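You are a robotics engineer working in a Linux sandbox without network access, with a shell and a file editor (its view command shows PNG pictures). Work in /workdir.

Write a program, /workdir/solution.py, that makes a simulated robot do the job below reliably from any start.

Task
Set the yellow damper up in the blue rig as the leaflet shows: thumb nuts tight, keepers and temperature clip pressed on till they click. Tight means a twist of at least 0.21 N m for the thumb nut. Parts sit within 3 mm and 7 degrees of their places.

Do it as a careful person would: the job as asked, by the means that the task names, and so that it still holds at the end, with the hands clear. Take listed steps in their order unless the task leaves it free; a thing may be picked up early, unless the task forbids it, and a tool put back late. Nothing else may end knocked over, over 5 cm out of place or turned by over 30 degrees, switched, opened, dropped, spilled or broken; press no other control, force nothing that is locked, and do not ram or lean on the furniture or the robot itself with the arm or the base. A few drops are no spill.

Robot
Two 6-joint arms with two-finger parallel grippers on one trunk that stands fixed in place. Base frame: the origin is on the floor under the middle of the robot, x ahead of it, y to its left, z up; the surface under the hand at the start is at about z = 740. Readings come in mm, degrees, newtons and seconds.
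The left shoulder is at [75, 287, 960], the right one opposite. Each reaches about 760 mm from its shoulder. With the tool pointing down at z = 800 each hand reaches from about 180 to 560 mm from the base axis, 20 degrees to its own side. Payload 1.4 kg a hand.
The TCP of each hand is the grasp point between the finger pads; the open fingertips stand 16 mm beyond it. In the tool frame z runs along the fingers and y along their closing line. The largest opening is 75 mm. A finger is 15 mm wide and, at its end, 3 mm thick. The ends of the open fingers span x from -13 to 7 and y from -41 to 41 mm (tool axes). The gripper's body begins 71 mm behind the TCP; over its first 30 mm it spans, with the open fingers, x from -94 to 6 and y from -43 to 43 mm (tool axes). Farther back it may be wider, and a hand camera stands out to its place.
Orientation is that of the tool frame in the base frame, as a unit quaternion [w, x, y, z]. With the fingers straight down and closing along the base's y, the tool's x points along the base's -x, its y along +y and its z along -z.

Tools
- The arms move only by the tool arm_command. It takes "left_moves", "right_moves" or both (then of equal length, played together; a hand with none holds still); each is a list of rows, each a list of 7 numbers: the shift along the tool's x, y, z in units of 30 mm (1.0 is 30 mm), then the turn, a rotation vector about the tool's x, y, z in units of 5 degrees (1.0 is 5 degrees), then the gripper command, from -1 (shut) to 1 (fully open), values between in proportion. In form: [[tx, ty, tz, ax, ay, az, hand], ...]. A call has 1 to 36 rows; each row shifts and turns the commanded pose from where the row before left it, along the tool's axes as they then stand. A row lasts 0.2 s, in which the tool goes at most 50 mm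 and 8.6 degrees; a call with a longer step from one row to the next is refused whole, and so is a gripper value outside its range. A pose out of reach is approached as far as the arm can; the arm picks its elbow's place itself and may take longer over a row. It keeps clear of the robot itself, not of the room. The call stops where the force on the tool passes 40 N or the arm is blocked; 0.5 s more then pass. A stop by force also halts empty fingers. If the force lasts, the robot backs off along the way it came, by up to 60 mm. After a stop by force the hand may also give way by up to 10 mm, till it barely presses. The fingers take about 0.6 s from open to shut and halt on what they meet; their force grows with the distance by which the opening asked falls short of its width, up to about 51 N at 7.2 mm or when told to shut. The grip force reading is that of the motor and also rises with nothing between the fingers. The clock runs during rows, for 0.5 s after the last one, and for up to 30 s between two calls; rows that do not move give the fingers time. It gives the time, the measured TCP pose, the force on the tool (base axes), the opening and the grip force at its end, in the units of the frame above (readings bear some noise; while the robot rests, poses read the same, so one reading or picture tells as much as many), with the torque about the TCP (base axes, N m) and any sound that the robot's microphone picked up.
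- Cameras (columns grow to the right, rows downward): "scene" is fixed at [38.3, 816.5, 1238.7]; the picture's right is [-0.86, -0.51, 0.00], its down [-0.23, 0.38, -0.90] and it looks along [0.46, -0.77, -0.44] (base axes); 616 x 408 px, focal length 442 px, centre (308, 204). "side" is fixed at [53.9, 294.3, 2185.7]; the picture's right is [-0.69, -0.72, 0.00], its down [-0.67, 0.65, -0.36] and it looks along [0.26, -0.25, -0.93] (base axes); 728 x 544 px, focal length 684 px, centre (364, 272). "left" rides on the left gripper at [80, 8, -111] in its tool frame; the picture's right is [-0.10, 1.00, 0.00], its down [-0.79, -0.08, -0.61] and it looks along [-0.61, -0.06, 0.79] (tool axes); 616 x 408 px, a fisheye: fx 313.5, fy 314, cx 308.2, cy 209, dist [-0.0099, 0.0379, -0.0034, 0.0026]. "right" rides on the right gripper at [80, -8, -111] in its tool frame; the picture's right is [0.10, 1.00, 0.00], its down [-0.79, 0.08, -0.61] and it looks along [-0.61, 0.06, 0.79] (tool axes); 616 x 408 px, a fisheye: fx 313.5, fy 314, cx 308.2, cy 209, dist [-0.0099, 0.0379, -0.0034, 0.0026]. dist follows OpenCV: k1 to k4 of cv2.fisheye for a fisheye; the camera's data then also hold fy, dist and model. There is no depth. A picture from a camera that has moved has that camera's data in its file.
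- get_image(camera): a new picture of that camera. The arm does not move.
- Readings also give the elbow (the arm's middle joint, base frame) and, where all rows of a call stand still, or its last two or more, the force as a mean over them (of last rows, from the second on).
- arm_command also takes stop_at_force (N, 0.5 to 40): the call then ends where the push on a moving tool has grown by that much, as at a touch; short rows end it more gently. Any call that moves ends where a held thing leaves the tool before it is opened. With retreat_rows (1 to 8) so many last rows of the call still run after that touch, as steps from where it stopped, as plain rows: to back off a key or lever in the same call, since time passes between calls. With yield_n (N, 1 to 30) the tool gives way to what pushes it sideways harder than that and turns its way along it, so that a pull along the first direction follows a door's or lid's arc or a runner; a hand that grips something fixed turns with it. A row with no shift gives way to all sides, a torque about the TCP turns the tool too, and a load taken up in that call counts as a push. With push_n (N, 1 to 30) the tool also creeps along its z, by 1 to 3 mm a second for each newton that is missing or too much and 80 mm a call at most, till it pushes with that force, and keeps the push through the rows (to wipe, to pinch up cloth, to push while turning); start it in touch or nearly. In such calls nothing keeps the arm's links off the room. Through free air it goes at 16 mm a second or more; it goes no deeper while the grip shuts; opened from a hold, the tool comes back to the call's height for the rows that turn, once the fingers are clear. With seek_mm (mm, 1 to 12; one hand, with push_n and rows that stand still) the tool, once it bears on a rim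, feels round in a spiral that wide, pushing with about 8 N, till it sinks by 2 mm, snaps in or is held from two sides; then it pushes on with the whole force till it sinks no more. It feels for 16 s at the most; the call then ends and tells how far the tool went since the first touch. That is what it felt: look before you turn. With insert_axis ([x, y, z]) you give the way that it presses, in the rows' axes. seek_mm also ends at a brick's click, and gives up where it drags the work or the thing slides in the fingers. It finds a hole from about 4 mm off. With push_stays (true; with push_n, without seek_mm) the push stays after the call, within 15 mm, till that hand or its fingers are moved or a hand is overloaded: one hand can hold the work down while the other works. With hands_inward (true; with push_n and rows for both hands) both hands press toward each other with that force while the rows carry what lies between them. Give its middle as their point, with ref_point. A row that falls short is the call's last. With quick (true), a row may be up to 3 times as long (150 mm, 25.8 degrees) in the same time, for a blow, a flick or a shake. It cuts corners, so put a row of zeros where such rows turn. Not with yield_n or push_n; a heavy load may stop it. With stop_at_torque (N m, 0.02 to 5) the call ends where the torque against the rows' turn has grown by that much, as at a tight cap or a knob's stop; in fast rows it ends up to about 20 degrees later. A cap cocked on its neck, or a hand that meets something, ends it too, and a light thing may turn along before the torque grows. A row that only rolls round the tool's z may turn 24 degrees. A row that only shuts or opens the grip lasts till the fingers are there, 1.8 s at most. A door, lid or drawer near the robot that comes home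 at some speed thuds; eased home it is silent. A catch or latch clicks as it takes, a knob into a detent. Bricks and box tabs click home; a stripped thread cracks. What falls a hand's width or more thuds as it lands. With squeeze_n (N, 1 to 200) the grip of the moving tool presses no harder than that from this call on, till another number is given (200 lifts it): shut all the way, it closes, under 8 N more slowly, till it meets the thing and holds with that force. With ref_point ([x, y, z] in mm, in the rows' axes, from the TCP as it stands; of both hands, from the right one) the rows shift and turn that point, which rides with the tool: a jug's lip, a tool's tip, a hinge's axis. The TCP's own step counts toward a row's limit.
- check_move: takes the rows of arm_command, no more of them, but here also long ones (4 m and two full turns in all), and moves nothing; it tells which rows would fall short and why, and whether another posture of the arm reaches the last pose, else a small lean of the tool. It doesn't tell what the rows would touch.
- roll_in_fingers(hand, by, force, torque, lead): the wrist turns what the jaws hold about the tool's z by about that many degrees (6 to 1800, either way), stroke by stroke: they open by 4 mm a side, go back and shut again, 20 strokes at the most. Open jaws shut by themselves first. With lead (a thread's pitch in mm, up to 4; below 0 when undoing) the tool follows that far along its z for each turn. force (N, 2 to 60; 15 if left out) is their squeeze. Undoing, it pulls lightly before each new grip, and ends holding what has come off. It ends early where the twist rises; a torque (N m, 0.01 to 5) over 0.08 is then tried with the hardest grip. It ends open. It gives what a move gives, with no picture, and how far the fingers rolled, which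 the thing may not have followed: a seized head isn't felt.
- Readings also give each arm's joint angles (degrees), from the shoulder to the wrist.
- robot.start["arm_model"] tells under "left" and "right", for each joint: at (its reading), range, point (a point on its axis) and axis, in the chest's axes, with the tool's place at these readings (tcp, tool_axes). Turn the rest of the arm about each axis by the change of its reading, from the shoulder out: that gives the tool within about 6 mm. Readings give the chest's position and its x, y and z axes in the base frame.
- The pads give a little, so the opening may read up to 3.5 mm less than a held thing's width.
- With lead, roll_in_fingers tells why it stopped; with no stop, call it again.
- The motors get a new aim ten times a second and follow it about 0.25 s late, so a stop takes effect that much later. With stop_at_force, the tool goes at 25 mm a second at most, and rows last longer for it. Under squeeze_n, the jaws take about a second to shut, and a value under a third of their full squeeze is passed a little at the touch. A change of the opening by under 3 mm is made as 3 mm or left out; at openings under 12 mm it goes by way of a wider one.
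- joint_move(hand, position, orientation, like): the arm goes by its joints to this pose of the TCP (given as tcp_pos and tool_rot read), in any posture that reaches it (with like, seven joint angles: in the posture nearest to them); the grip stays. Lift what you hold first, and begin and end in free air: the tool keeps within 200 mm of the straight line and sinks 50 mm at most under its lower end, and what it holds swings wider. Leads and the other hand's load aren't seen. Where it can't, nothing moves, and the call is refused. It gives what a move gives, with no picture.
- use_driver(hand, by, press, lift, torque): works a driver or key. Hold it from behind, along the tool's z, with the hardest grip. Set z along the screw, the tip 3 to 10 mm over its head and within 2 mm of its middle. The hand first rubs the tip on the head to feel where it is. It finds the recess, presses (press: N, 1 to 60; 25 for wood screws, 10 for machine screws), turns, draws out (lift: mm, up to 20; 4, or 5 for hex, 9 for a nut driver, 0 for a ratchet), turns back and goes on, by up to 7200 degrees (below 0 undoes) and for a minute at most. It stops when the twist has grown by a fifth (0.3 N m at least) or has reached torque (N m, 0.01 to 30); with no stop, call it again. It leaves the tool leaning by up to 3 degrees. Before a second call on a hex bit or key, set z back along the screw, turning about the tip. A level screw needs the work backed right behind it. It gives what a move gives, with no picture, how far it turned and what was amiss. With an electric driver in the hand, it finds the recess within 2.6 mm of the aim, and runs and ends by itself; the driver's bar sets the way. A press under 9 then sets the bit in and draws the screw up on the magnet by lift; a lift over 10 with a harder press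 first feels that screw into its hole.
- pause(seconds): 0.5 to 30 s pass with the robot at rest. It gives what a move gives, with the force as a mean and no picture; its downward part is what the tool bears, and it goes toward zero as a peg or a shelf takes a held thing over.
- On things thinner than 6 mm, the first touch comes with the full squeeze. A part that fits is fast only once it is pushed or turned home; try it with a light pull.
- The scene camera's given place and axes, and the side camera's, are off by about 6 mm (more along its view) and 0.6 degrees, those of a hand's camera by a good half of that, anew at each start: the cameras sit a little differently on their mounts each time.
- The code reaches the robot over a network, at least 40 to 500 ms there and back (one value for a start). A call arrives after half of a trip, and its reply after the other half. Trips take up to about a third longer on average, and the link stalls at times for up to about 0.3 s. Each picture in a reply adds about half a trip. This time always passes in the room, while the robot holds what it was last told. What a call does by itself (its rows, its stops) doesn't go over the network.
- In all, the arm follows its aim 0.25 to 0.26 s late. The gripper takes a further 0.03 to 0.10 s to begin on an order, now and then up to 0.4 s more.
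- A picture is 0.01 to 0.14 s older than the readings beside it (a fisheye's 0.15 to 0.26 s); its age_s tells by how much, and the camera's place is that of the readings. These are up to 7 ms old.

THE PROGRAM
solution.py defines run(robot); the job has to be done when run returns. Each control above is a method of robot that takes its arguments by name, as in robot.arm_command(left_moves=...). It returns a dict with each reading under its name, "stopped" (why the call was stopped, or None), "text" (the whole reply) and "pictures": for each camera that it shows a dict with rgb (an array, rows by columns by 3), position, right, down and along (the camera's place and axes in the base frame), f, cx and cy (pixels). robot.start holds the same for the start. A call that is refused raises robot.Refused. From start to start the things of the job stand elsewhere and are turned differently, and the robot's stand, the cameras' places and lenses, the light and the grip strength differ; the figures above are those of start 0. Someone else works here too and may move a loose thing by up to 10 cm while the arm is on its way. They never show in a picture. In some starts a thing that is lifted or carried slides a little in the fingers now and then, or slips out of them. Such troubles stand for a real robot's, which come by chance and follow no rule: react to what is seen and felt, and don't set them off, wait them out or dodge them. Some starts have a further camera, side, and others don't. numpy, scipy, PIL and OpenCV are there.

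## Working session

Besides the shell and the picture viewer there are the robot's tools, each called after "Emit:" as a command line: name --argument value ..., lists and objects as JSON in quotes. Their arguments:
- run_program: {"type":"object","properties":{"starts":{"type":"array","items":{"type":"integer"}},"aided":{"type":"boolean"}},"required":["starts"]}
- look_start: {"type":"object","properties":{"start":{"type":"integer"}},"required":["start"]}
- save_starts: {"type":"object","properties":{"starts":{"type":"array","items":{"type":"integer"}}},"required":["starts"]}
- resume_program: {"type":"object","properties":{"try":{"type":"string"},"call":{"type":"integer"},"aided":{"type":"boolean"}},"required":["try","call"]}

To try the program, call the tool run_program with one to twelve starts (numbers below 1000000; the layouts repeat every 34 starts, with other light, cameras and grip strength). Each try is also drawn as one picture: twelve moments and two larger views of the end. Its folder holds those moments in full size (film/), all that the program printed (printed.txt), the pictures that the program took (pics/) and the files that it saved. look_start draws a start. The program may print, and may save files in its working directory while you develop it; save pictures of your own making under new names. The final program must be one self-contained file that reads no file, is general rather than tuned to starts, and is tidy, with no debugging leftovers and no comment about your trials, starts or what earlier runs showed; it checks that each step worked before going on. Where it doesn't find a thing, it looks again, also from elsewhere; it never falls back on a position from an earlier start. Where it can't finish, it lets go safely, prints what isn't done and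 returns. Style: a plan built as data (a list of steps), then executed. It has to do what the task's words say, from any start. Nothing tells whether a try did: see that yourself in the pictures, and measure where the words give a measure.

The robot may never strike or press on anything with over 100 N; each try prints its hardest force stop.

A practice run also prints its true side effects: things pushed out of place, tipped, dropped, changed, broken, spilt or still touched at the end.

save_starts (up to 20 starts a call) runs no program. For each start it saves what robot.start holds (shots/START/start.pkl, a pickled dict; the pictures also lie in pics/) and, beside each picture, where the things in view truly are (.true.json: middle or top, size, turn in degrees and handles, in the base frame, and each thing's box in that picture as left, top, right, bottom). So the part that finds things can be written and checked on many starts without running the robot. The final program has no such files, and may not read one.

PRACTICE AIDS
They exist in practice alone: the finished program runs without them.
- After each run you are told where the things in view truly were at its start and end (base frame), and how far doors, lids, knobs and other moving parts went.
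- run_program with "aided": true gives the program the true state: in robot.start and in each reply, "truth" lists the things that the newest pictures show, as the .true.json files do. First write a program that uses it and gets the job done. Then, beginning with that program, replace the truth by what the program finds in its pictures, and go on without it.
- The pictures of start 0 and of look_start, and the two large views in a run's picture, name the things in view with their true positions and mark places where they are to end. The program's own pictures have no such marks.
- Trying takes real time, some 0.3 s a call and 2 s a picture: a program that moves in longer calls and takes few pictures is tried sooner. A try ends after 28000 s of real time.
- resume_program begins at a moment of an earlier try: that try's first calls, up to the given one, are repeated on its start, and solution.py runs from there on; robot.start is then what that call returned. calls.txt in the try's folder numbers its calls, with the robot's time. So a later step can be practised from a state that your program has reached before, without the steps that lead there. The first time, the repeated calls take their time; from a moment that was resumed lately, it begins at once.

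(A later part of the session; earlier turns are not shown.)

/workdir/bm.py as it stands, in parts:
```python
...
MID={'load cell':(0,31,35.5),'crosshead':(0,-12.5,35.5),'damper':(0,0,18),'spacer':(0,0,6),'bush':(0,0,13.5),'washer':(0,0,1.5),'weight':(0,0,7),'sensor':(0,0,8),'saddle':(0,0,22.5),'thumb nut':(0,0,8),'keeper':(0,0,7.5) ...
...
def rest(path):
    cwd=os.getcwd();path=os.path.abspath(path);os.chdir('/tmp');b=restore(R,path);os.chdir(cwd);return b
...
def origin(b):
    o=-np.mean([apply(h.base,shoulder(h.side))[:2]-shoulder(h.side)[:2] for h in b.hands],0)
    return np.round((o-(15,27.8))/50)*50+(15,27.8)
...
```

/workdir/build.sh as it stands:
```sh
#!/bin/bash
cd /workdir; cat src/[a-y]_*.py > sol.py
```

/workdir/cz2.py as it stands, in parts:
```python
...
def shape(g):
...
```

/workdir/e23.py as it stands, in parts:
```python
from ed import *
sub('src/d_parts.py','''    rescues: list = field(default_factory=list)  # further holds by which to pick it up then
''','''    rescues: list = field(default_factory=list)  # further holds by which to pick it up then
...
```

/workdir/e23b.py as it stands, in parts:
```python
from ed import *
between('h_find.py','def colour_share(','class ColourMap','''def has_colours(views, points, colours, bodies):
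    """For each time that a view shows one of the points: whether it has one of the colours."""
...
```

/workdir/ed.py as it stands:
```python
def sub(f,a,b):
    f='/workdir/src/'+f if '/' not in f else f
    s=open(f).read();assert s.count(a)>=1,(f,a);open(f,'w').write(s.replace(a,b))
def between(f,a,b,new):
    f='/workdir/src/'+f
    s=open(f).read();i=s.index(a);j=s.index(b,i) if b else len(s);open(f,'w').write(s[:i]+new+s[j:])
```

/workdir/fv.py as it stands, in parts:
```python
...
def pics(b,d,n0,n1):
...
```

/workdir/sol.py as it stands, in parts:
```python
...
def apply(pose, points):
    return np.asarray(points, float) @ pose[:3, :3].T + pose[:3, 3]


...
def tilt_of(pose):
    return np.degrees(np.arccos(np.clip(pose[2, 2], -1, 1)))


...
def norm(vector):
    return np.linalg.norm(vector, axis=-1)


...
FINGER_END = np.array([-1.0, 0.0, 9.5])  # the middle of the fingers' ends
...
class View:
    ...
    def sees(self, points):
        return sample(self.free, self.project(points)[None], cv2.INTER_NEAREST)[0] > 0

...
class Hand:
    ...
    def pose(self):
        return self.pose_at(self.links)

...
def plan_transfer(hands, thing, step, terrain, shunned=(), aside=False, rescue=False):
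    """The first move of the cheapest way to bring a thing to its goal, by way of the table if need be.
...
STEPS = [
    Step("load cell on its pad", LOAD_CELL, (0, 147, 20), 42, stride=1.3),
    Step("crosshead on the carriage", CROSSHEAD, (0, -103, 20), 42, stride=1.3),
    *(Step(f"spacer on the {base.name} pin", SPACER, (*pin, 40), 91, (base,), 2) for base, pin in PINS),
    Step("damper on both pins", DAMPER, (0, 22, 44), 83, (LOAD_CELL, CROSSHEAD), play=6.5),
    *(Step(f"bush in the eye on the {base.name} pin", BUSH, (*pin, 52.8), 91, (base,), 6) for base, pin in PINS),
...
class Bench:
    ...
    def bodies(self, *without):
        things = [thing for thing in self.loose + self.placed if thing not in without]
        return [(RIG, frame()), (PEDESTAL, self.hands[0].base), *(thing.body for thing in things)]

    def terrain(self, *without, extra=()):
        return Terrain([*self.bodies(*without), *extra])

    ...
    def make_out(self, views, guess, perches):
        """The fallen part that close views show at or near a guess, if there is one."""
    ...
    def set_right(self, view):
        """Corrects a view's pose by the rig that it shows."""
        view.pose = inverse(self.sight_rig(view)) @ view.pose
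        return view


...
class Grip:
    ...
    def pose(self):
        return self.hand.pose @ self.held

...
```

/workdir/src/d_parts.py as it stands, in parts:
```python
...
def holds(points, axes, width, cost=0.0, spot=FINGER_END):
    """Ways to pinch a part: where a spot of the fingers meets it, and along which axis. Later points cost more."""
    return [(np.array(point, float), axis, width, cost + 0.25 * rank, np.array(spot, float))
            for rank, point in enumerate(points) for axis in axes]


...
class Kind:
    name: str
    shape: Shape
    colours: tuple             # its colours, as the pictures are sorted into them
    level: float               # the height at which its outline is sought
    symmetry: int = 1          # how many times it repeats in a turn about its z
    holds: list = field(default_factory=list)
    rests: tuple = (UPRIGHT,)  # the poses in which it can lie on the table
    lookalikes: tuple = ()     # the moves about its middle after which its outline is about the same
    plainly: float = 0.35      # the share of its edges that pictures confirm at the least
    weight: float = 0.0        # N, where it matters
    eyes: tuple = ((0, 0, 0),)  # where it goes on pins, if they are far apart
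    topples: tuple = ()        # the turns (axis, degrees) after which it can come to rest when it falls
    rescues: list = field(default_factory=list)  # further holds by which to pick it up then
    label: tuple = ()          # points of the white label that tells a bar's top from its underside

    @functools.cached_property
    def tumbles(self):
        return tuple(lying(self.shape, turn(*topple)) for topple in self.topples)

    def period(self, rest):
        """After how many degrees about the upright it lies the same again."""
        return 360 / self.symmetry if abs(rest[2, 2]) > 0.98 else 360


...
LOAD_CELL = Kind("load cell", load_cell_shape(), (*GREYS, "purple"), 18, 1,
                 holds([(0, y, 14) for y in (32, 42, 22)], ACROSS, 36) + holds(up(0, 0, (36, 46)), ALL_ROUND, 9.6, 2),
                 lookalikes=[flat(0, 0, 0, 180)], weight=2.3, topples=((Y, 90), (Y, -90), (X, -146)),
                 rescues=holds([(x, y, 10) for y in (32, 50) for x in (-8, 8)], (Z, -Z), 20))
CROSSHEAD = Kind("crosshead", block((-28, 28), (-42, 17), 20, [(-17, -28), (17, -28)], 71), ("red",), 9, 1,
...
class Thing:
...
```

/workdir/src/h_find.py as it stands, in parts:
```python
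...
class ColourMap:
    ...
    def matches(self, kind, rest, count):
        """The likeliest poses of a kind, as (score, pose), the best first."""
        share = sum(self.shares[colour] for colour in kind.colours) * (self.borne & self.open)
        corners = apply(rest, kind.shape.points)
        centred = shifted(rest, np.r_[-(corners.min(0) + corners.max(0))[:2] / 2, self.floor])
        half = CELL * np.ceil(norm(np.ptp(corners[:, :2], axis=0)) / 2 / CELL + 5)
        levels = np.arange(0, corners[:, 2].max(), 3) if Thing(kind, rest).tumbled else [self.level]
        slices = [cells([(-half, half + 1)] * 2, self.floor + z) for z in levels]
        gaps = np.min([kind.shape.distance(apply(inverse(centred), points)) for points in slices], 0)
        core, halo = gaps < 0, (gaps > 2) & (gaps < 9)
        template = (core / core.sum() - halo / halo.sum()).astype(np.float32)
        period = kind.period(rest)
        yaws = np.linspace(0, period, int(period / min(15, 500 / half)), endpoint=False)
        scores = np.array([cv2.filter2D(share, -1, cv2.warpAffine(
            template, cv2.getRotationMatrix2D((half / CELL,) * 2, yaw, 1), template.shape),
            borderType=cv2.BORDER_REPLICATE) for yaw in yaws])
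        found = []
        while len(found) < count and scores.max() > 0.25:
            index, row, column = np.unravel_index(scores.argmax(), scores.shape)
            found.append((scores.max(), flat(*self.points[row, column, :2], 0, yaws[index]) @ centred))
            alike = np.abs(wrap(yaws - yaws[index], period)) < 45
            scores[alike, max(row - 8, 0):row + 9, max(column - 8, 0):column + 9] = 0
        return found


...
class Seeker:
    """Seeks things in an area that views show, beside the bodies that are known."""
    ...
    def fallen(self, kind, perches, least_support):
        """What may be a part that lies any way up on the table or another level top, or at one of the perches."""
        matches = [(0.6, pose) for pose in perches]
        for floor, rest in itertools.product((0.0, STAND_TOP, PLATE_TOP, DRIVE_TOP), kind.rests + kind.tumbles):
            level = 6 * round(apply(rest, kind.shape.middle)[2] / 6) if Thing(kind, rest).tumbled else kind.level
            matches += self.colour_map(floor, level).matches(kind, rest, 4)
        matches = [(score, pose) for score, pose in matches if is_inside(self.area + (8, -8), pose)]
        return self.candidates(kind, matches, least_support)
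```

```bash
cd /workdir && python - <<'E'
from ed import *
sub('d_parts.py','''    label: tuple = ()  ''','''    flank: tuple = ()          # further colours that show when it lies on its side
    polished: bool = False     # whether its sides mirror the table, so that only its top shows
    label: tuple = ()  ''')
sub('d_parts.py','''                 rescues=holds([(x, y, 10) for y in (32, 50) for x in (-8, 8)], (Z, -Z), 20))''','''                 rescues=holds([(x, y, 10) for y in (32, 50) for x in (-8, 8)], (Z, -Z), 20),
                 flank=("blue",), polished=True)''')
sub('h_find.py','''        share = sum(self.shares[colour] for colour in kind.colours) * (self.borne & self.open)
''','''        tumbled = Thing(kind, rest).tumbled
        colours = kind.colours + kind.flank * (tumbled and self.floor == 0)
        share = sum(self.shares[colour] for colour in colours) * (self.borne & self.open)
''')
sub('h_find.py','if Thing(kind, rest).tumbled else [self.level]','if tumbled else [self.level]')
sub('h_find.py','''            level = 6 * round(apply(rest, kind.shape.middle)[2] / 6) if Thing(kind, rest).tumbled else kind.level
''','''            heights = apply(rest, kind.shape.points)[:, 2]
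            level = heights.max() if kind.polished and tilt_of(rest) < 100 else heights.mean()
            level = 6 * round(level / 6) if Thing(kind, rest).tumbled else kind.level
''')
E
./build.sh; cat > t_lc.py <<'E'
from fv import *
def pr(*a):
    if a[0]=='made out': print('    ',[(m.round(),t,a_,b_) for m,t,a_,b_ in a[1]])
sol.note=pr
for d,n0,n1,P in (('050_start163',100,125,(608,270,768.)),('050_start163',250,275,(608,270,768.)),('048_start112',104,136,(595,226,758)),('050_start154',100,132,(395,380,760))):
    b=rest('runs/%s/c0.pkl'%d);P=np.array(P)-np.r_[origin(b),740];b.loose=[t for t in b.loose if t.kind is not LOAD_CELL]
    V=pics(b,d,n0,n1);g=Seeker(V[:6],P[:2,None]+(-150,150),b.bodies()).fallen(LOAD_CELL,[],0.18)
    print(d,P,len(V),[(round(norm(apply(x.pose,MID['load cell'])-P)),round(tilt_of(x.pose))) for x in g[:6]])
    V=[v for v in V if v.sees(P[None])[0]];V.sort(key=lambda v:norm(v.pose[:3,3]-P));V=[b.set_right(v) for v in V[:3]]
    x=b.make_out(V,g[0],[]) if g else None
    print('  ->',x and (apply(x.pose,MID['load cell'])-P,tilt_of(x.pose)))
    if x:
        b.loose.append(x);p=plan_transfer(b.hands,x,STEPS[0],b.terrain(x),rescue=True)
        print('  plan',p and (p.cost,p.final,p.hand.name,p.target[:3,3],tilt_of(p.target),apply(p.grasp,FINGER_END)))
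E
python t_lc.py; cat /tmp/d.txt
```

```text
050_start163 [143.  192.2  28. ] 6 [(11, 90), (54, 90)]
     [(array([120., 192.,  30.]), 88, 0.53, 0.41), (array([116., 192.,  30.]), 92, 0.42, 0.33), (array([116., 194.,  24.]), 92, 0.4, 0.31), (array([116., 172.,  26.]), 92, 0.31, 0.23), (array([127., 168.,  39.]), 137, 0.29, 0.36), (array([120., 192.,  30.]), 88, 0.53, 0.41)]
  -> (array([ 0.58,  0.1 , -0.26]), np.float64(88.03629980902505))
  plan (np.float64(42.48043837126738), np.False_, 'left', array([-211.39,  210.93,   20.96]), np.float64(88.03629980902504), array([ 0.,  0., 46.]))
050_start163 [143.  192.2  28. ] 6 [(10, 90)]
     [(array([120., 192.,  31.]), 88, 0.53, 0.5), (array([115., 192.,  30.]), 92, 0.44, 0.43), (array([116., 193.,  24.]), 92, 0.44, 0.42), (array([118., 169.,  15.]), 90, 0.16, 0.22), (array([116., 172.,  26.]), 92, 0.26, 0.34), (array([120., 192.,  31.]), 88, 0.53, 0.5)]
  -> (array([0.25, 0.  , 0.27]), np.float64(88.02605191026348))
  plan (np.float64(42.55706626208439), np.False_, 'left', array([-211.37,  210.94,   20.98]), np.float64(88.02605191026348), array([ 0.,  0., 46.]))
048_start112 [130.  248.2  18. ] 7 [(2, 90), (2, 90), (52, 90), (52, 90), (2, 90), (159, 90)]
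     [(array([140., 271.,  14.]), 96, 0.29, 0.58), (array([142., 273.,  13.]), 90, 0.28, 0.49), (array([141., 273.,  21.]), 90, 0.17, 0.48), (array([140., 269.,  21.]), 90, 0.16, 0.44), (array([140., 271.,  14.]), 96, 0.29, 0.58), (array([140., 271.,  14.]), 96, 0.29, 0.58)]
  -> None
050_start154 [-120.   302.2   20. ] 7 [(3, 90), (48, 90)]
     [(array([-105.,  284.,   20.]), 99, 0.55, 0.93), (array([-103.,  281.,   21.]), 84, 0.47, 0.84), (array([-107.,  277.,   36.]), 151, 0.41, 0.57), (array([-103.,  282.,   27.]), 84, 0.35, 0.81), (array([-106.,  285.,   28.]), 96, 0.35, 0.82), (array([-105.,  284.,   20.]), 99, 0.55, 0.93)]
  -> (array([ 0.31, -0.12, -0.32]), np.float64(98.85383885472265))
  plan (np.float64(29.39076743672143), np.False_, 'left', array([-160.,  340.,    0.]), np.float64(0.0), array([ 0.,  0., 46.]))
050_start157 380 true 0 old 2 new (2, array([-0.2, -0.6, -0.2]))
050_start157 433 true 90 old 89 new (89, array([ 0. , -0.1,  0.7]))
050_start157 500 true 30 old 29 new (29, array([ 0.2, -0.3, -0.3]))
050_start158 438 true 30 old 30 new (29, array([ 0.4, -0.6,  0.3]))
050_start160 419 true 145 old 9 new (170, array([-2.5, -1.2,  4.1]))
050_start161 376 true 180 old 1 new (179, array([-0.3,  0.2,  0.2]))
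050_start161 429 true 180 old 1 new (179, array([ 0.1, -0.2, -0.2]))
050_start162 391 true 150 old 29 new (151, array([-0.6, -0.3, -0.4]))
050_start162 430 true 180 old 0 new (180, array([-0.1,  0.2, -0.4]))
```

```bash
cd /workdir && ls && ps aux | grep python | grep -v grep | head; cp -r src src_bak12; cat mk.py; cat drops.py; wc -l src/*
```

```text
__pycache__
ba.py
ba2.py
bm.py
build.sh
c1.py
c1x.py
c2.py
c3.py
c4.py
c5.py
cl.sh
col.py
cr.py
crop.py
ct.py
cu.py
cz.py
cz2.py
d1.py
d2.py
d3.py
d4.py
dev.py
drops.py
dv.py
e.py
e1.py
e10.py
e11.py
e12.py
e13.py
e14.py
e15.py
e16.py
e17.py
e18.py
e19.py
e2.py
e20.py
e21.py
e22.py
e23.py
e23b.py
e3.py
e9.py
ed.py
ex.py
f1.py
fv.py
g1.py
g2.py
g3.py
g4.py
g5.py
g6.py
g7.py
h1.py
hc.py
hr.py
id1.py
id2.py
k0.py
k1.py
kin.py
kp.py
l1.py
lg.sh
lib_cam.py
lint.py
lp.py
m1.py
m2.py
mk.py
mv.py
mvs.py
o1.py
off.py
opt_look.py
p1.py
p2.py
p3.py
p4.py
p5.py
p6.py
pics
pl.py
plot.py
r1.py
r2.py
r3.py
runs
s1.py
s2.py
s3.py
sh.py
shots
sol.py
sol_046.py
sol_050.py
solution.py
src
src_bak1
src_bak10
src_bak11
src_bak2
src_bak3
src_bak4
src_bak5
src_bak6
src_bak7
src_bak8
src_bak9
st.py
start0
t0.py
t1.py
t2.py
t3.py
t4.py
t5.py
t9.py
t_blk.py
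t_cal.py
t_conf.py
t_d.py
t_dr.py
t_f.py
t_f2.py
t_f3.py
t_f4.py
t_f5.py
t_flip.py
t_held.py
t_hops.py
t_k.py
t_k2.py
t_lab.py
t_lab2.py
t_lab3.py
t_lc.py
t_los.py
t_n.py
t_n2.py
t_none.py
t_ov.py
t_p.py
t_r.py
t_s.py
t_s0.py
t_s3.py
t_s4.py
t_s5.py
t_slid.py
t_sn.py
t_sn2.py
t_sv.py
t_v.py
t_w2.py
t_why.py
v
vw.py
"""python mk.py release | log | drops  -> solution.py"""
import ast,sys,os,re
os.system('./build.sh');s=open('sol.py').read()
def release(s):
    lines=s.split('\n');kill=set()
    for n in ast.walk(ast.parse(s)):
        if isinstance(n,ast.FunctionDef) and n.name=='note': kill|=set(range(n.lineno-1,n.end_lineno+2))
        if isinstance(n,ast.Expr) and isinstance(n.value,ast.Call) and getattr(n.value.func,'id','')=='note': kill|=set(range(n.lineno-1,n.end_lineno))
        if isinstance(n,ast.For) and all(isinstance(c,ast.Expr) and getattr(getattr(c.value,'func',0),'id','')=='note' for c in n.body): kill.add(n.lineno-1)
    s='\n'.join(l for i,l in enumerate(lines) if i not in kill).rstrip()+'\n';ast.parse(s);assert 'note(' not in s;return s
if sys.argv[1]=='release': out=release(s)
else:
    d=open('dev.py').read().split('\n',3)[3].replace('vars(sol)','dict(globals())').replace('sol.note=note\n','')
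    drops=open('drops.py').read() if sys.argv[1]=='drops' else 'DROPS={}\n'
    out=s+'\n\n'+d+drops+'''
def run(robot):
    G.drops=DROPS.get(int((re.findall(r'start(\\d+)',os.getcwd()) or [0])[-1]),{})
    b=fresh(robot);survey(b);go(b)
'''
open(sys.argv[2] if len(sys.argv)>2 else 'solution.py','w').write(out)
DROPS={152: {1: [8], 4: [13, 11], 11: [3, 10], 14: [6], 15: [13]}, 153: {0: [5], 4: [4, 8], 11: [10, 6], 14: [9], 15: [11]}, 154: {0: [12], 4: [6, 3], 11: [6, 9], 14: [7], 15: [5]}, 155: {1: [5], 4: [4, 5], 11: [12, 12], 14: [10], 15: [5]}, 156: {0: [3], 4: [3, 6], 11: [6, 5], 14: [5], 15: [7]}, 157: {1: [6], 4: [11, 13], 11: [13, 6], 14: [5], 15: [6]}, 158: {1: [7], 4: [3, 8], 11: [9, 5], 14: [5], 15: [7]}, 160: {0: [8], 4: [7, 12], 11: [12, 3], 14: [12], 15: [13]}, 161: {1: [4], 4: [7, 8], 11: [7, 10], 14: [8], 15: [5]}, 162: {1: [10], 4: [5, 3], 11: [7, 3], 14: [8], 15: [9]}, 163: {0: [11], 4: [9, 8], 11: [9, 12], 14: [3], 15: [10]}, 165: {0: [5], 4: [12, 6], 11: [4, 6], 14: [10], 15: [8]}}
G.only=(0,1,2,3,4,11,14,15)
    80 src/a_geom.py
   108 src/b_arm.py
   158 src/c_shape.py
    77 src/d_models.py
   221 src/d_parts.py
   158 src/e_view.py
   227 src/f_hand.py
   129 src/g_calibrate.py
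   230 src/h_find.py
   278 src/i_plan.py
    52 src/j_steps.py
   181 src/k_bench.py
   502 src/l_fitter.py
    11 src/m_run.py
  2412 total
```

```bash
cd /workdir && cat bm.py && (timeout 1500 python bm.py redo '049_*' > v/bm49.txt 2>&1 &) ; cat src/a_geom.py src/b_arm.py src/c_shape.py
```

```text
import os,sys,glob,json
os.environ['OMP_NUM_THREADS']='1'
from dev import *
import dev
class R: start={};Refused=Exception
MID={'load cell':(0,31,35.5),'crosshead':(0,-12.5,35.5),'damper':(0,0,18),'spacer':(0,0,6),'bush':(0,0,13.5),'washer':(0,0,1.5),'weight':(0,0,7),'sensor':(0,0,8),'saddle':(0,0,22.5),'thumb nut':(0,0,8),'keeper':(0,0,7.5)}
sol.note=lambda *a:None
def rest(path):
    cwd=os.getcwd();path=os.path.abspath(path);os.chdir('/tmp');b=restore(R,path);os.chdir(cwd);return b
def load(d):
    b=rest(d+'/c0.pkl');sv=pickle.load(open(d+'/sv.pkl','rb'));st=sv[-1];views=[]
    for r in sv[:-1]:
        h=next(h for h in b.hands if h.name==r['hand']);p=dict(st['pictures'][h.name]);p['rgb']=cv2.imdecode(r['png'],1)
        v=View(p,h.pose_at(r['links'])@h.mount);v.hand,v.links=h,r['links'];h.width=75;h.hide_fingers(v);views.append(v)
    return b,views
def truth(s):
    T={}
    for f in glob.glob(f'/workdir/shots/{s%34}/pics/*.true.json'):
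        for t in json.load(open(f))['things']: T[(t['name'],tuple(t['centre']))]=t
    return list(T.values())
def start_of(d): return int(d.rstrip('/').split('start')[-1])
def origin(b):
    o=-np.mean([apply(h.base,shoulder(h.side))[:2]-shoulder(h.side)[:2] for h in b.hands],0)
    return np.round((o-(15,27.8))/50)*50+(15,27.8)
def errors(b,s):
    o=np.r_[origin(b),740];out=[]
    for t in truth(s):
        k=next(k for k,n in TRUE.items() if n==t['name']);c=[x for x in b.loose if x.kind.name==k]
        if not c: out.append((k,999,0));continue
        x=min(c,key=lambda x:norm(apply(x.pose,MID[k])+o-t['centre']))
        out.append((k,norm((apply(x.pose,MID[k])+o-t['centre'])),wrap(yaw_of(x.pose)-t['yaw']-90,360/x.kind.symmetry)*(x.kind.symmetry<5)))
    return out
def mosaic(views,area=((-300,400),(-600,600)),z=5,cell=1.0):
    P=cells(np.array(area),z,cell);acc=np.zeros(P.shape);W=np.zeros(P.shape[:2])
    for v in views:
        px=v.project(P);t=v.pose[:3,3]-P;w=(300**2*t[...,2]/norm(t)**3)**6*sample(v.free,px,cv2.INTER_NEAREST)
        acc+=sample(v.rgb,px)*w[...,None];W+=w
    return (acc/(W[...,None]+1e-30)).astype(np.uint8)[...,::-1].copy()
def overlay(b,views,area=((-300,400),(-600,600)),cell=1.0):
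    im=mosaic(views,area,5,cell)
    for t in b.loose+b.placed:
        for p in apply(t.pose,t.kind.shape.points[::2]):
            cv2.circle(im,(int((p[1]-area[1][0])/cell),int((p[0]-area[0][0])/cell)),0,(255,0,255))
    return im[::-1,::-1].copy()
def draw(v,bodies,k=2,col=(255,0,255),im=None):
    if im is None: im=cv2.resize(v.rgb[...,::-1].copy(),None,fx=k,fy=k,interpolation=cv2.INTER_CUBIC)
    for u in v.project(v.visible_edges(bodies)[0]): cv2.circle(im,tuple(((u+.5)*k*16-8).astype(int)),10,col,-1,cv2.LINE_AA,4)
    return im
def grid(ims,cols,out='/workdir/v/a.png'):
    ims=list(ims)
    while len(ims)%cols: ims.append(ims[0]*0)
    cv2.imwrite(out,np.vstack([np.hstack(ims[i:i+cols]) for i in range(0,len(ims),cols)]))
def report(b,d):
    e=errors(b,start_of(d))
    print(d,origin(b),'missing',[k.name for k in b.missing()],'bad',[(k,round(x,1),round(y)) for k,x,y in e if x>2.5 or abs(y)>2],'leaflet',[(t.pose[:2,3].round(),round(yaw_of(t.pose))) for t in b.loose if t.kind is LEAFLET],flush=True)
if __name__=='__main__':
    for d in sorted(sum([glob.glob('runs/'+a) for a in sys.argv[2:]],[]),key=start_of):
        if sys.argv[1]=='saved': b=rest(d+'/c0.pkl')
        else: b,views=load(d);b.loose=[];b.take_stock(views,TOP)
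        report(b,d)
import contextlib
import copy
import functools
import itertools
from dataclasses import dataclass, field

import cv2
import numpy as np
from scipy import ndimage
from scipy.optimize import least_squares
from scipy.spatial.transform import Rotation

# ---------------------------------------------------------------- geometry (mm, degrees)

X, Y, Z = np.eye(3)


def turn(axis, degrees):
    """Rotation matrix about a unit axis."""
    return cv2.Rodrigues(np.radians(degrees) * np.asarray(axis, float))[0]


def frame(position=(0, 0, 0), rotation=None):
    """A 4 x 4 pose."""
    pose = np.eye(4)
    pose[:3, 3] = position
    if rotation is not None:
        pose[:3, :3] = rotation
    return pose


def flat(x, y, z, yaw=0.0):
    """An upright pose."""
    return frame((x, y, z), turn(Z, yaw))


def inverse(pose):
    return frame(-pose[:3, :3].T @ pose[:3, 3], pose[:3, :3].T)


def apply(pose, points):
    return np.asarray(points, float) @ pose[:3, :3].T + pose[:3, 3]


def shifted(pose, shift):
    return frame(pose[:3, 3] + shift, pose[:3, :3])


def nudged(pose, step, about=None):
    """The pose moved by step = (shift, rotation vector), turning about a point."""
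    about = pose[:3, 3] if about is None else about
    rotation = turn(step[3:], 1.0)
    return frame(rotation @ (pose[:3, 3] - about) + about + step[:3], rotation @ pose[:3, :3])


def rotation_vector(rotation):
    return np.degrees(Rotation.from_matrix(rotation).as_rotvec())


def difference(pose, origin):
    """The step that nudges origin onto pose."""
    return np.r_[pose[:3, 3] - origin[:3, 3], rotation_vector(pose[:3, :3] @ origin[:3, :3].T)]


def yaw_of(pose):
    return np.degrees(np.arctan2(pose[1, 0] - pose[0, 1], pose[0, 0] + pose[1, 1]))


def tilt_of(pose):
    return np.degrees(np.arccos(np.clip(pose[2, 2], -1, 1)))


def wrap(degrees, period=360.0):
    return (degrees + period / 2) % period - period / 2


def norm(vector):
    return np.linalg.norm(vector, axis=-1)


# ---------------------------------------------------------------- arm kinematics

SIDES = {"left": 1.0, "right": -1.0}
LOWEST = np.array([-148.0, -88.0, 13.8, -88.0, 2.0, -118.0])
HIGHEST = np.array([173.0, 118.0, 175.0, 88.0, 178.0, 118.0])
BENT = 32.0  # the elbow angle below which the arm is hard to steer
UPPER_ARM, FOREARM, FOREARM_BEND, WRIST_LINK = 264.0, np.hypot(245, 60), np.arctan2(60, 245), 74.0
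WRIST_IN_TOOL = np.array([-44.0, 0.0, -166.3])


def dot(first, second):
    return (first * second).sum(-1, keepdims=True)


def shoulder(side):
    return np.array([60.0, 300.0 * side, 960.0])


def skeleton(side, joints):
    """For joint angles (..., 6): the tool's poses, a point on each joint's axis, and those axes."""
    q1, q2, q3, q4, q5, q6 = np.moveaxis(np.radians(joints)[..., None], -2, 0)
    out = X * np.cos(q1) - side * Y * np.sin(q1)
    across = np.cross(Z, out)

    def raised(angle):
        return out * np.sin(angle) + Z * np.cos(angle)

    base = shoulder(side) + 20 * out
    elbow = base + UPPER_ARM * raised(q2)
    cuff = elbow + FOREARM * raised(q2 + q3 - FOREARM_BEND)
    link, back = raised(q2 + q3 + q4), raised(q2 + q3 + q4 + np.pi / 2)
    wrist = cuff + WRIST_LINK * link
    z = link * np.sin(q5) - side * across * np.cos(q5)
    x = back * np.cos(q6) - side * np.cross(z, back) * np.sin(q6)
    poses = np.zeros(x.shape[:-1] + (4, 4))
    poses[..., :3, :] = np.stack([x, np.cross(z, x), z, wrist - WRIST_IN_TOOL[0] * x - WRIST_IN_TOOL[2] * z], -1)
    poses[..., 3, 3] = 1
    return (poses, np.stack([base - 20 * out, base, elbow, cuff, wrist, wrist], -2),
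            np.stack([0 * out - side * Z, across, across, across, -side * back, -side * z], -2))


def forward(side, joints):
    return skeleton(side, joints)[0]


def backward(side, poses):
    """Joint angles for tool poses (..., 4, 4). Out of reach, the elbow comes out overstretched."""
    x, z = poses[..., :3, 0], poses[..., :3, 2]
    reach = poses[..., :3, 3] + WRIST_IN_TOOL[0] * x + WRIST_IN_TOOL[2] * z - shoulder(side)
    radius = norm(reach[..., :2])[..., None]
    out = reach * (1, 1, 0) / radius
    pitch = np.arctan2(dot(z, out), z[..., 2:]) % (2 * np.pi)
    q5 = np.arccos(np.clip(-side * dot(z, np.cross(Z, out)), -1, 1))
    far, high = radius - 20 - WRIST_LINK * np.sin(pitch), reach[..., 2:] - WRIST_LINK * np.cos(pitch)
    cosine = (far ** 2 + high ** 2 - UPPER_ARM ** 2 - FOREARM ** 2) / (2 * UPPER_ARM * FOREARM)
    bend = np.arccos(np.clip(cosine, -1, 1)) - np.maximum(cosine - 1, 0)
    q2 = np.arctan2(far, high) - np.arctan2(FOREARM * np.sin(bend), UPPER_ARM + FOREARM * np.cos(bend))
    q3 = bend + FOREARM_BEND
    back = out * np.cos(pitch) - Z * np.sin(pitch)
    q6 = -side * np.arctan2(dot(np.cross(back, x), z), dot(back, x))
    q1 = -side * np.arctan2(out[..., 1:2], out[..., :1])
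    return np.degrees(np.concatenate([q1, q2, q3, pitch - q2 - q3, q5, q6], -1))


def slack(joints):
    """Degrees to the nearest joint limit, or to where the upper arm leans on the chest."""
    room = np.minimum(joints - LOWEST, HIGHEST - joints)
    room[..., 1] = np.minimum(room[..., 1], joints[..., 1] + 22)
    room[..., 2] = np.minimum((joints[..., 2] - 18) / 2, HIGHEST[2] - joints[..., 2])
    return room.min(-1)


def trunk_gap(poses):
    """How far tool poses in the base frame are from where the arm refuses to go."""
    balls = np.array([(73, 0, -127, 13), (-22, 0, -35, 42), (-30, 0, -84, 58)])
    centres = poses[..., ::2, :3] @ balls[:, :3].T + poses[..., ::2, 3:] - ((172,), (871,))
    return (np.linalg.norm(np.maximum(centres, 0), axis=-2) - balls[:, 3]).min(-1)


def jacobian(side, joints, point):
    """How a point of the tool shifts (mm) and turns (degrees) for a degree of each joint."""
    pose, points, axes = skeleton(side, joints)
    return np.c_[np.radians(np.cross(axes, apply(pose, point) - points)), axes].T


def gravity_torques(side, joints):
    """About what each joint bears of the arm's own weight (N m)."""
    poses, points, axes = skeleton(side, joints)
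    centres = [(points[..., j, :] + points[..., j + 1, :]) / 2 for j in (1, 2, 3)]
    centres += [points[..., 4, :] + along * poses[..., :3, 2] for along in (20, 80)]
    torques = np.zeros(np.shape(joints))
    for last, (mass, centre) in enumerate(zip((1.4, 1.0, 0.45, 0.4, 0.7), centres), 2):
        moments = np.cross(centre[..., None, :] - points, -9.81e-3 * mass * Z)
        torques[..., :last] += dot(moments, axes)[..., :last, 0]
    return torques


def pointing(yaw=0.0, pitch=0.0):
    """Tool rotation: fingers down, then swung by pitch toward the heading yaw."""
    return turn(Z, yaw) @ turn(Y, -pitch) @ np.diag([-1.0, 1.0, -1.0])


def heading(side, position):
    """The direction from the shoulder to a place."""
    offset = np.asarray(position)[:2] - shoulder(side)[:2]
    return np.degrees(np.arctan2(offset[1], offset[0]))


# ---------------------------------------------------------------- shapes

class Shape:
    """Boxes and cylinders, with the edges of them that show in a picture."""

    def __init__(self, spacing=2.0):
        self.spacing = spacing
        self.boxes, self.cylinders, self.outlines, self.ridges = [], [], [], []
        self.points, self.tangents = np.zeros((0, 3)), np.zeros((0, 3))

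    def _add(self, points, tangents):
        self.points = np.vstack([self.points, points])
        self.tangents = np.vstack([self.tangents, np.broadcast_to(tangents, points.shape)])
        return self

    def _along(self, length):
        count = max(2, int(length / self.spacing))
        return (np.arange(count) + 0.5) / count

    def line(self, start, end):
        start, span = np.array(start, float), np.subtract(end, start)
        return self._add(start + self._along(norm(span))[:, None] * span, span / norm(span))

    def path(self, corners):
        for start, end in zip(corners, corners[1:]):
            self.line(start, end)
        return self

    def rectangle(self, xs, ys, z):
        return self.path([(xs[i], ys[j], z) for i, j in ((0, 0), (1, 0), (1, 1), (0, 1), (0, 0))])

    def circle(self, centre, radius, axis=2):
        angles = 2 * np.pi * self._along(max(2 * np.pi * radius, 12 * self.spacing))[:, None]
        u, v = np.eye(3)[(axis + 1) % 3], np.eye(3)[(axis + 2) % 3]
        return self._add(centre + radius * (u * np.cos(angles) + v * np.sin(angles)),
                         v * np.cos(angles) - u * np.sin(angles))

    def box(self, xs, ys, zs, edges="top sides"):
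        self.boxes.append(np.array([xs, ys, zs], float).T)
        if "top" in edges:
            self.rectangle(xs, ys, zs[1])
        if "foot" in edges:
            self.rectangle(xs, ys, zs[0])
        if "sides" in edges:
            for x, y in itertools.product(xs, ys):
                self.line((x, y, zs[0]), (x, y, zs[1]))
        return self

    def cylinder(self, centre, radius, span, edges="top sides", axis=2):
        """centre: the two coordinates across the axis; span: the two ends along it."""
        foot, top = (np.insert(np.array(centre, float), axis, end) for end in span)
        self.cylinders.append((foot, radius, span[1] - span[0], axis))
        if "top" in edges:
            self.circle(top, radius, axis)
        if "foot" in edges:
            self.circle(foot, radius, axis)
        if "sides" in edges:
            self.outlines.append((foot + self._along(span[1] - span[0])[:, None] * (top - foot),
                                  radius, np.eye(3)[axis]))
        return self

    def bar(self, width, ys, bevel):
        """A square bar with bevelled edges that lies along y. Of its long edges only the two outermost show."""
        half, flat_half = width / 2, width / 2 - bevel
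        for x, z, inset in ((half, flat_half, bevel), (flat_half, half, bevel), (flat_half, flat_half, 0)):
            self.box((-x, x), (ys[0] + inset, ys[1] - inset), (half - z, half + z), "")
        corners = np.array([(x, 0, z) for x, z in ((1, 1), (1, -1), (-1, -1), (-1, 1), (1, 1))])
        for y in ys:
            self.path(list(flat_half * corners + (0, y, half)))
        spine = np.outer(ys[0] + self._along(ys[1] - ys[0]) * (ys[1] - ys[0]), Y) + half * Z
        self.ridges.append((spine, np.vstack([corners * (half, 0, flat_half), corners * (flat_half, 0, half)])))
        return self

    @property
    def reach(self):
        """How far the shape goes from its origin."""
        return norm(self.points).max()

    @property
    def middle(self):
        return self.points.mean(0)

    def edges(self, eye):
        """Points and tangents of all edges, with the outlines of cylinders and bars as seen from eye."""
        points, tangents = [self.points], [self.tangents]
        for spine, radius, axis in self.outlines:
            toward = eye - spine[0]
            toward = toward - (toward @ axis) * axis
            distance = norm(toward)
            if distance > 1.5 * radius:
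                cosine = radius / distance
                across = np.cross(axis, toward) * np.sqrt(1 - cosine ** 2)
                for side in (1, -1):
                    points.append(spine + (toward * cosine + side * across) * cosine)
                    tangents.append(np.broadcast_to(axis, spine.shape))
        for spine, corners in self.ridges:
            toward = (eye - spine[0]) * (1, 0, 1)
            angles = np.arctan2(corners @ np.cross(Y, toward), (toward - corners) @ toward)
            points += [spine + corners[angles.argmin()], spine + corners[angles.argmax()]]
            tangents += [np.broadcast_to(Y, spine.shape)] * 2
        return np.vstack(points), np.vstack(tangents)

    def hides(self, eye, points, grow=-0.25):
        """Which of the points lie behind the solids, grown by a margin, as seen from eye."""
        rays = points - eye
        rays = np.where(np.abs(rays) < 1e-9, 1e-9, rays)
        hidden = np.zeros(len(points), bool)
        for low, high in self.boxes:
            first, second = (low - grow - eye) / rays, (high + grow - eye) / rays
            enter, leave = np.minimum(first, second).max(1), np.maximum(first, second).min(1)
            hidden |= (enter < leave) & (enter < 1) & (leave > 0)
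        for foot, radius, length, axis in self.cylinders:
            across = [(axis + 1) % 3, (axis + 2) % 3]
            start, step = (eye - foot)[across], rays[:, across]
            a, b = (step * step).sum(1), step @ start
            root = np.sqrt(np.maximum(b * b - a * (start @ start - (radius + grow) ** 2), 0))
            first = (foot[axis] - grow - eye[axis]) / rays[:, axis]
            second = (foot[axis] + length + grow - eye[axis]) / rays[:, axis]
            enter = np.maximum(np.minimum(first, second), (-b - root) / a)
            leave = np.minimum(np.maximum(first, second), (-b + root) / a)
            hidden |= (enter < leave) & (enter < 1) & (leave > 0)
        return hidden

    def skin(self, spacing):
        """Points all over the solids' surfaces."""
        def steps(low, high):
            return np.linspace(low, high, int(np.ceil((high - low) / spacing)) + 1)

        faces = []
        for box, axis in itertools.product(self.boxes, range(3)):
            lines = [box[:, axis] if other == axis else steps(*box[:, other]) for other in range(3)]
            faces.append(np.stack(np.meshgrid(*lines), -1).reshape(-1, 3))
        for foot, radius, length, axis in self.cylinders:
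            rims = [(radius, along) for along in steps(0, length)]
            rims += itertools.product(steps(0, radius)[:-1], (0, length))
            for size, along in rims:
                angles = steps(0, 2 * np.pi * size) / max(size, 1e-9)
                faces.append(foot + np.insert(size * np.c_[np.cos(angles), np.sin(angles)], axis, along, 1))
        return np.vstack(faces)

    def distance(self, points):
        """How far each point is from the solids (negative inside)."""
        nearest = np.full(points.shape[:-1], np.inf)
        gaps = [np.maximum(low - points, points - high) for low, high in self.boxes]
        for foot, radius, length, axis in self.cylinders:
            offset = points - foot
            gaps.append(np.stack([norm(np.delete(offset, axis, -1)) - radius,
                                  np.abs(offset[..., axis] - length / 2) - length / 2], -1))
        for gap in gaps:
            nearest = np.minimum(nearest, norm(np.maximum(gap, 0)) + np.minimum(gap.max(-1), 0))
        return nearest


@functools.cache
def skin_of(shape, spacing):
    return shape.skin(spacing).astype(np.float32)
```

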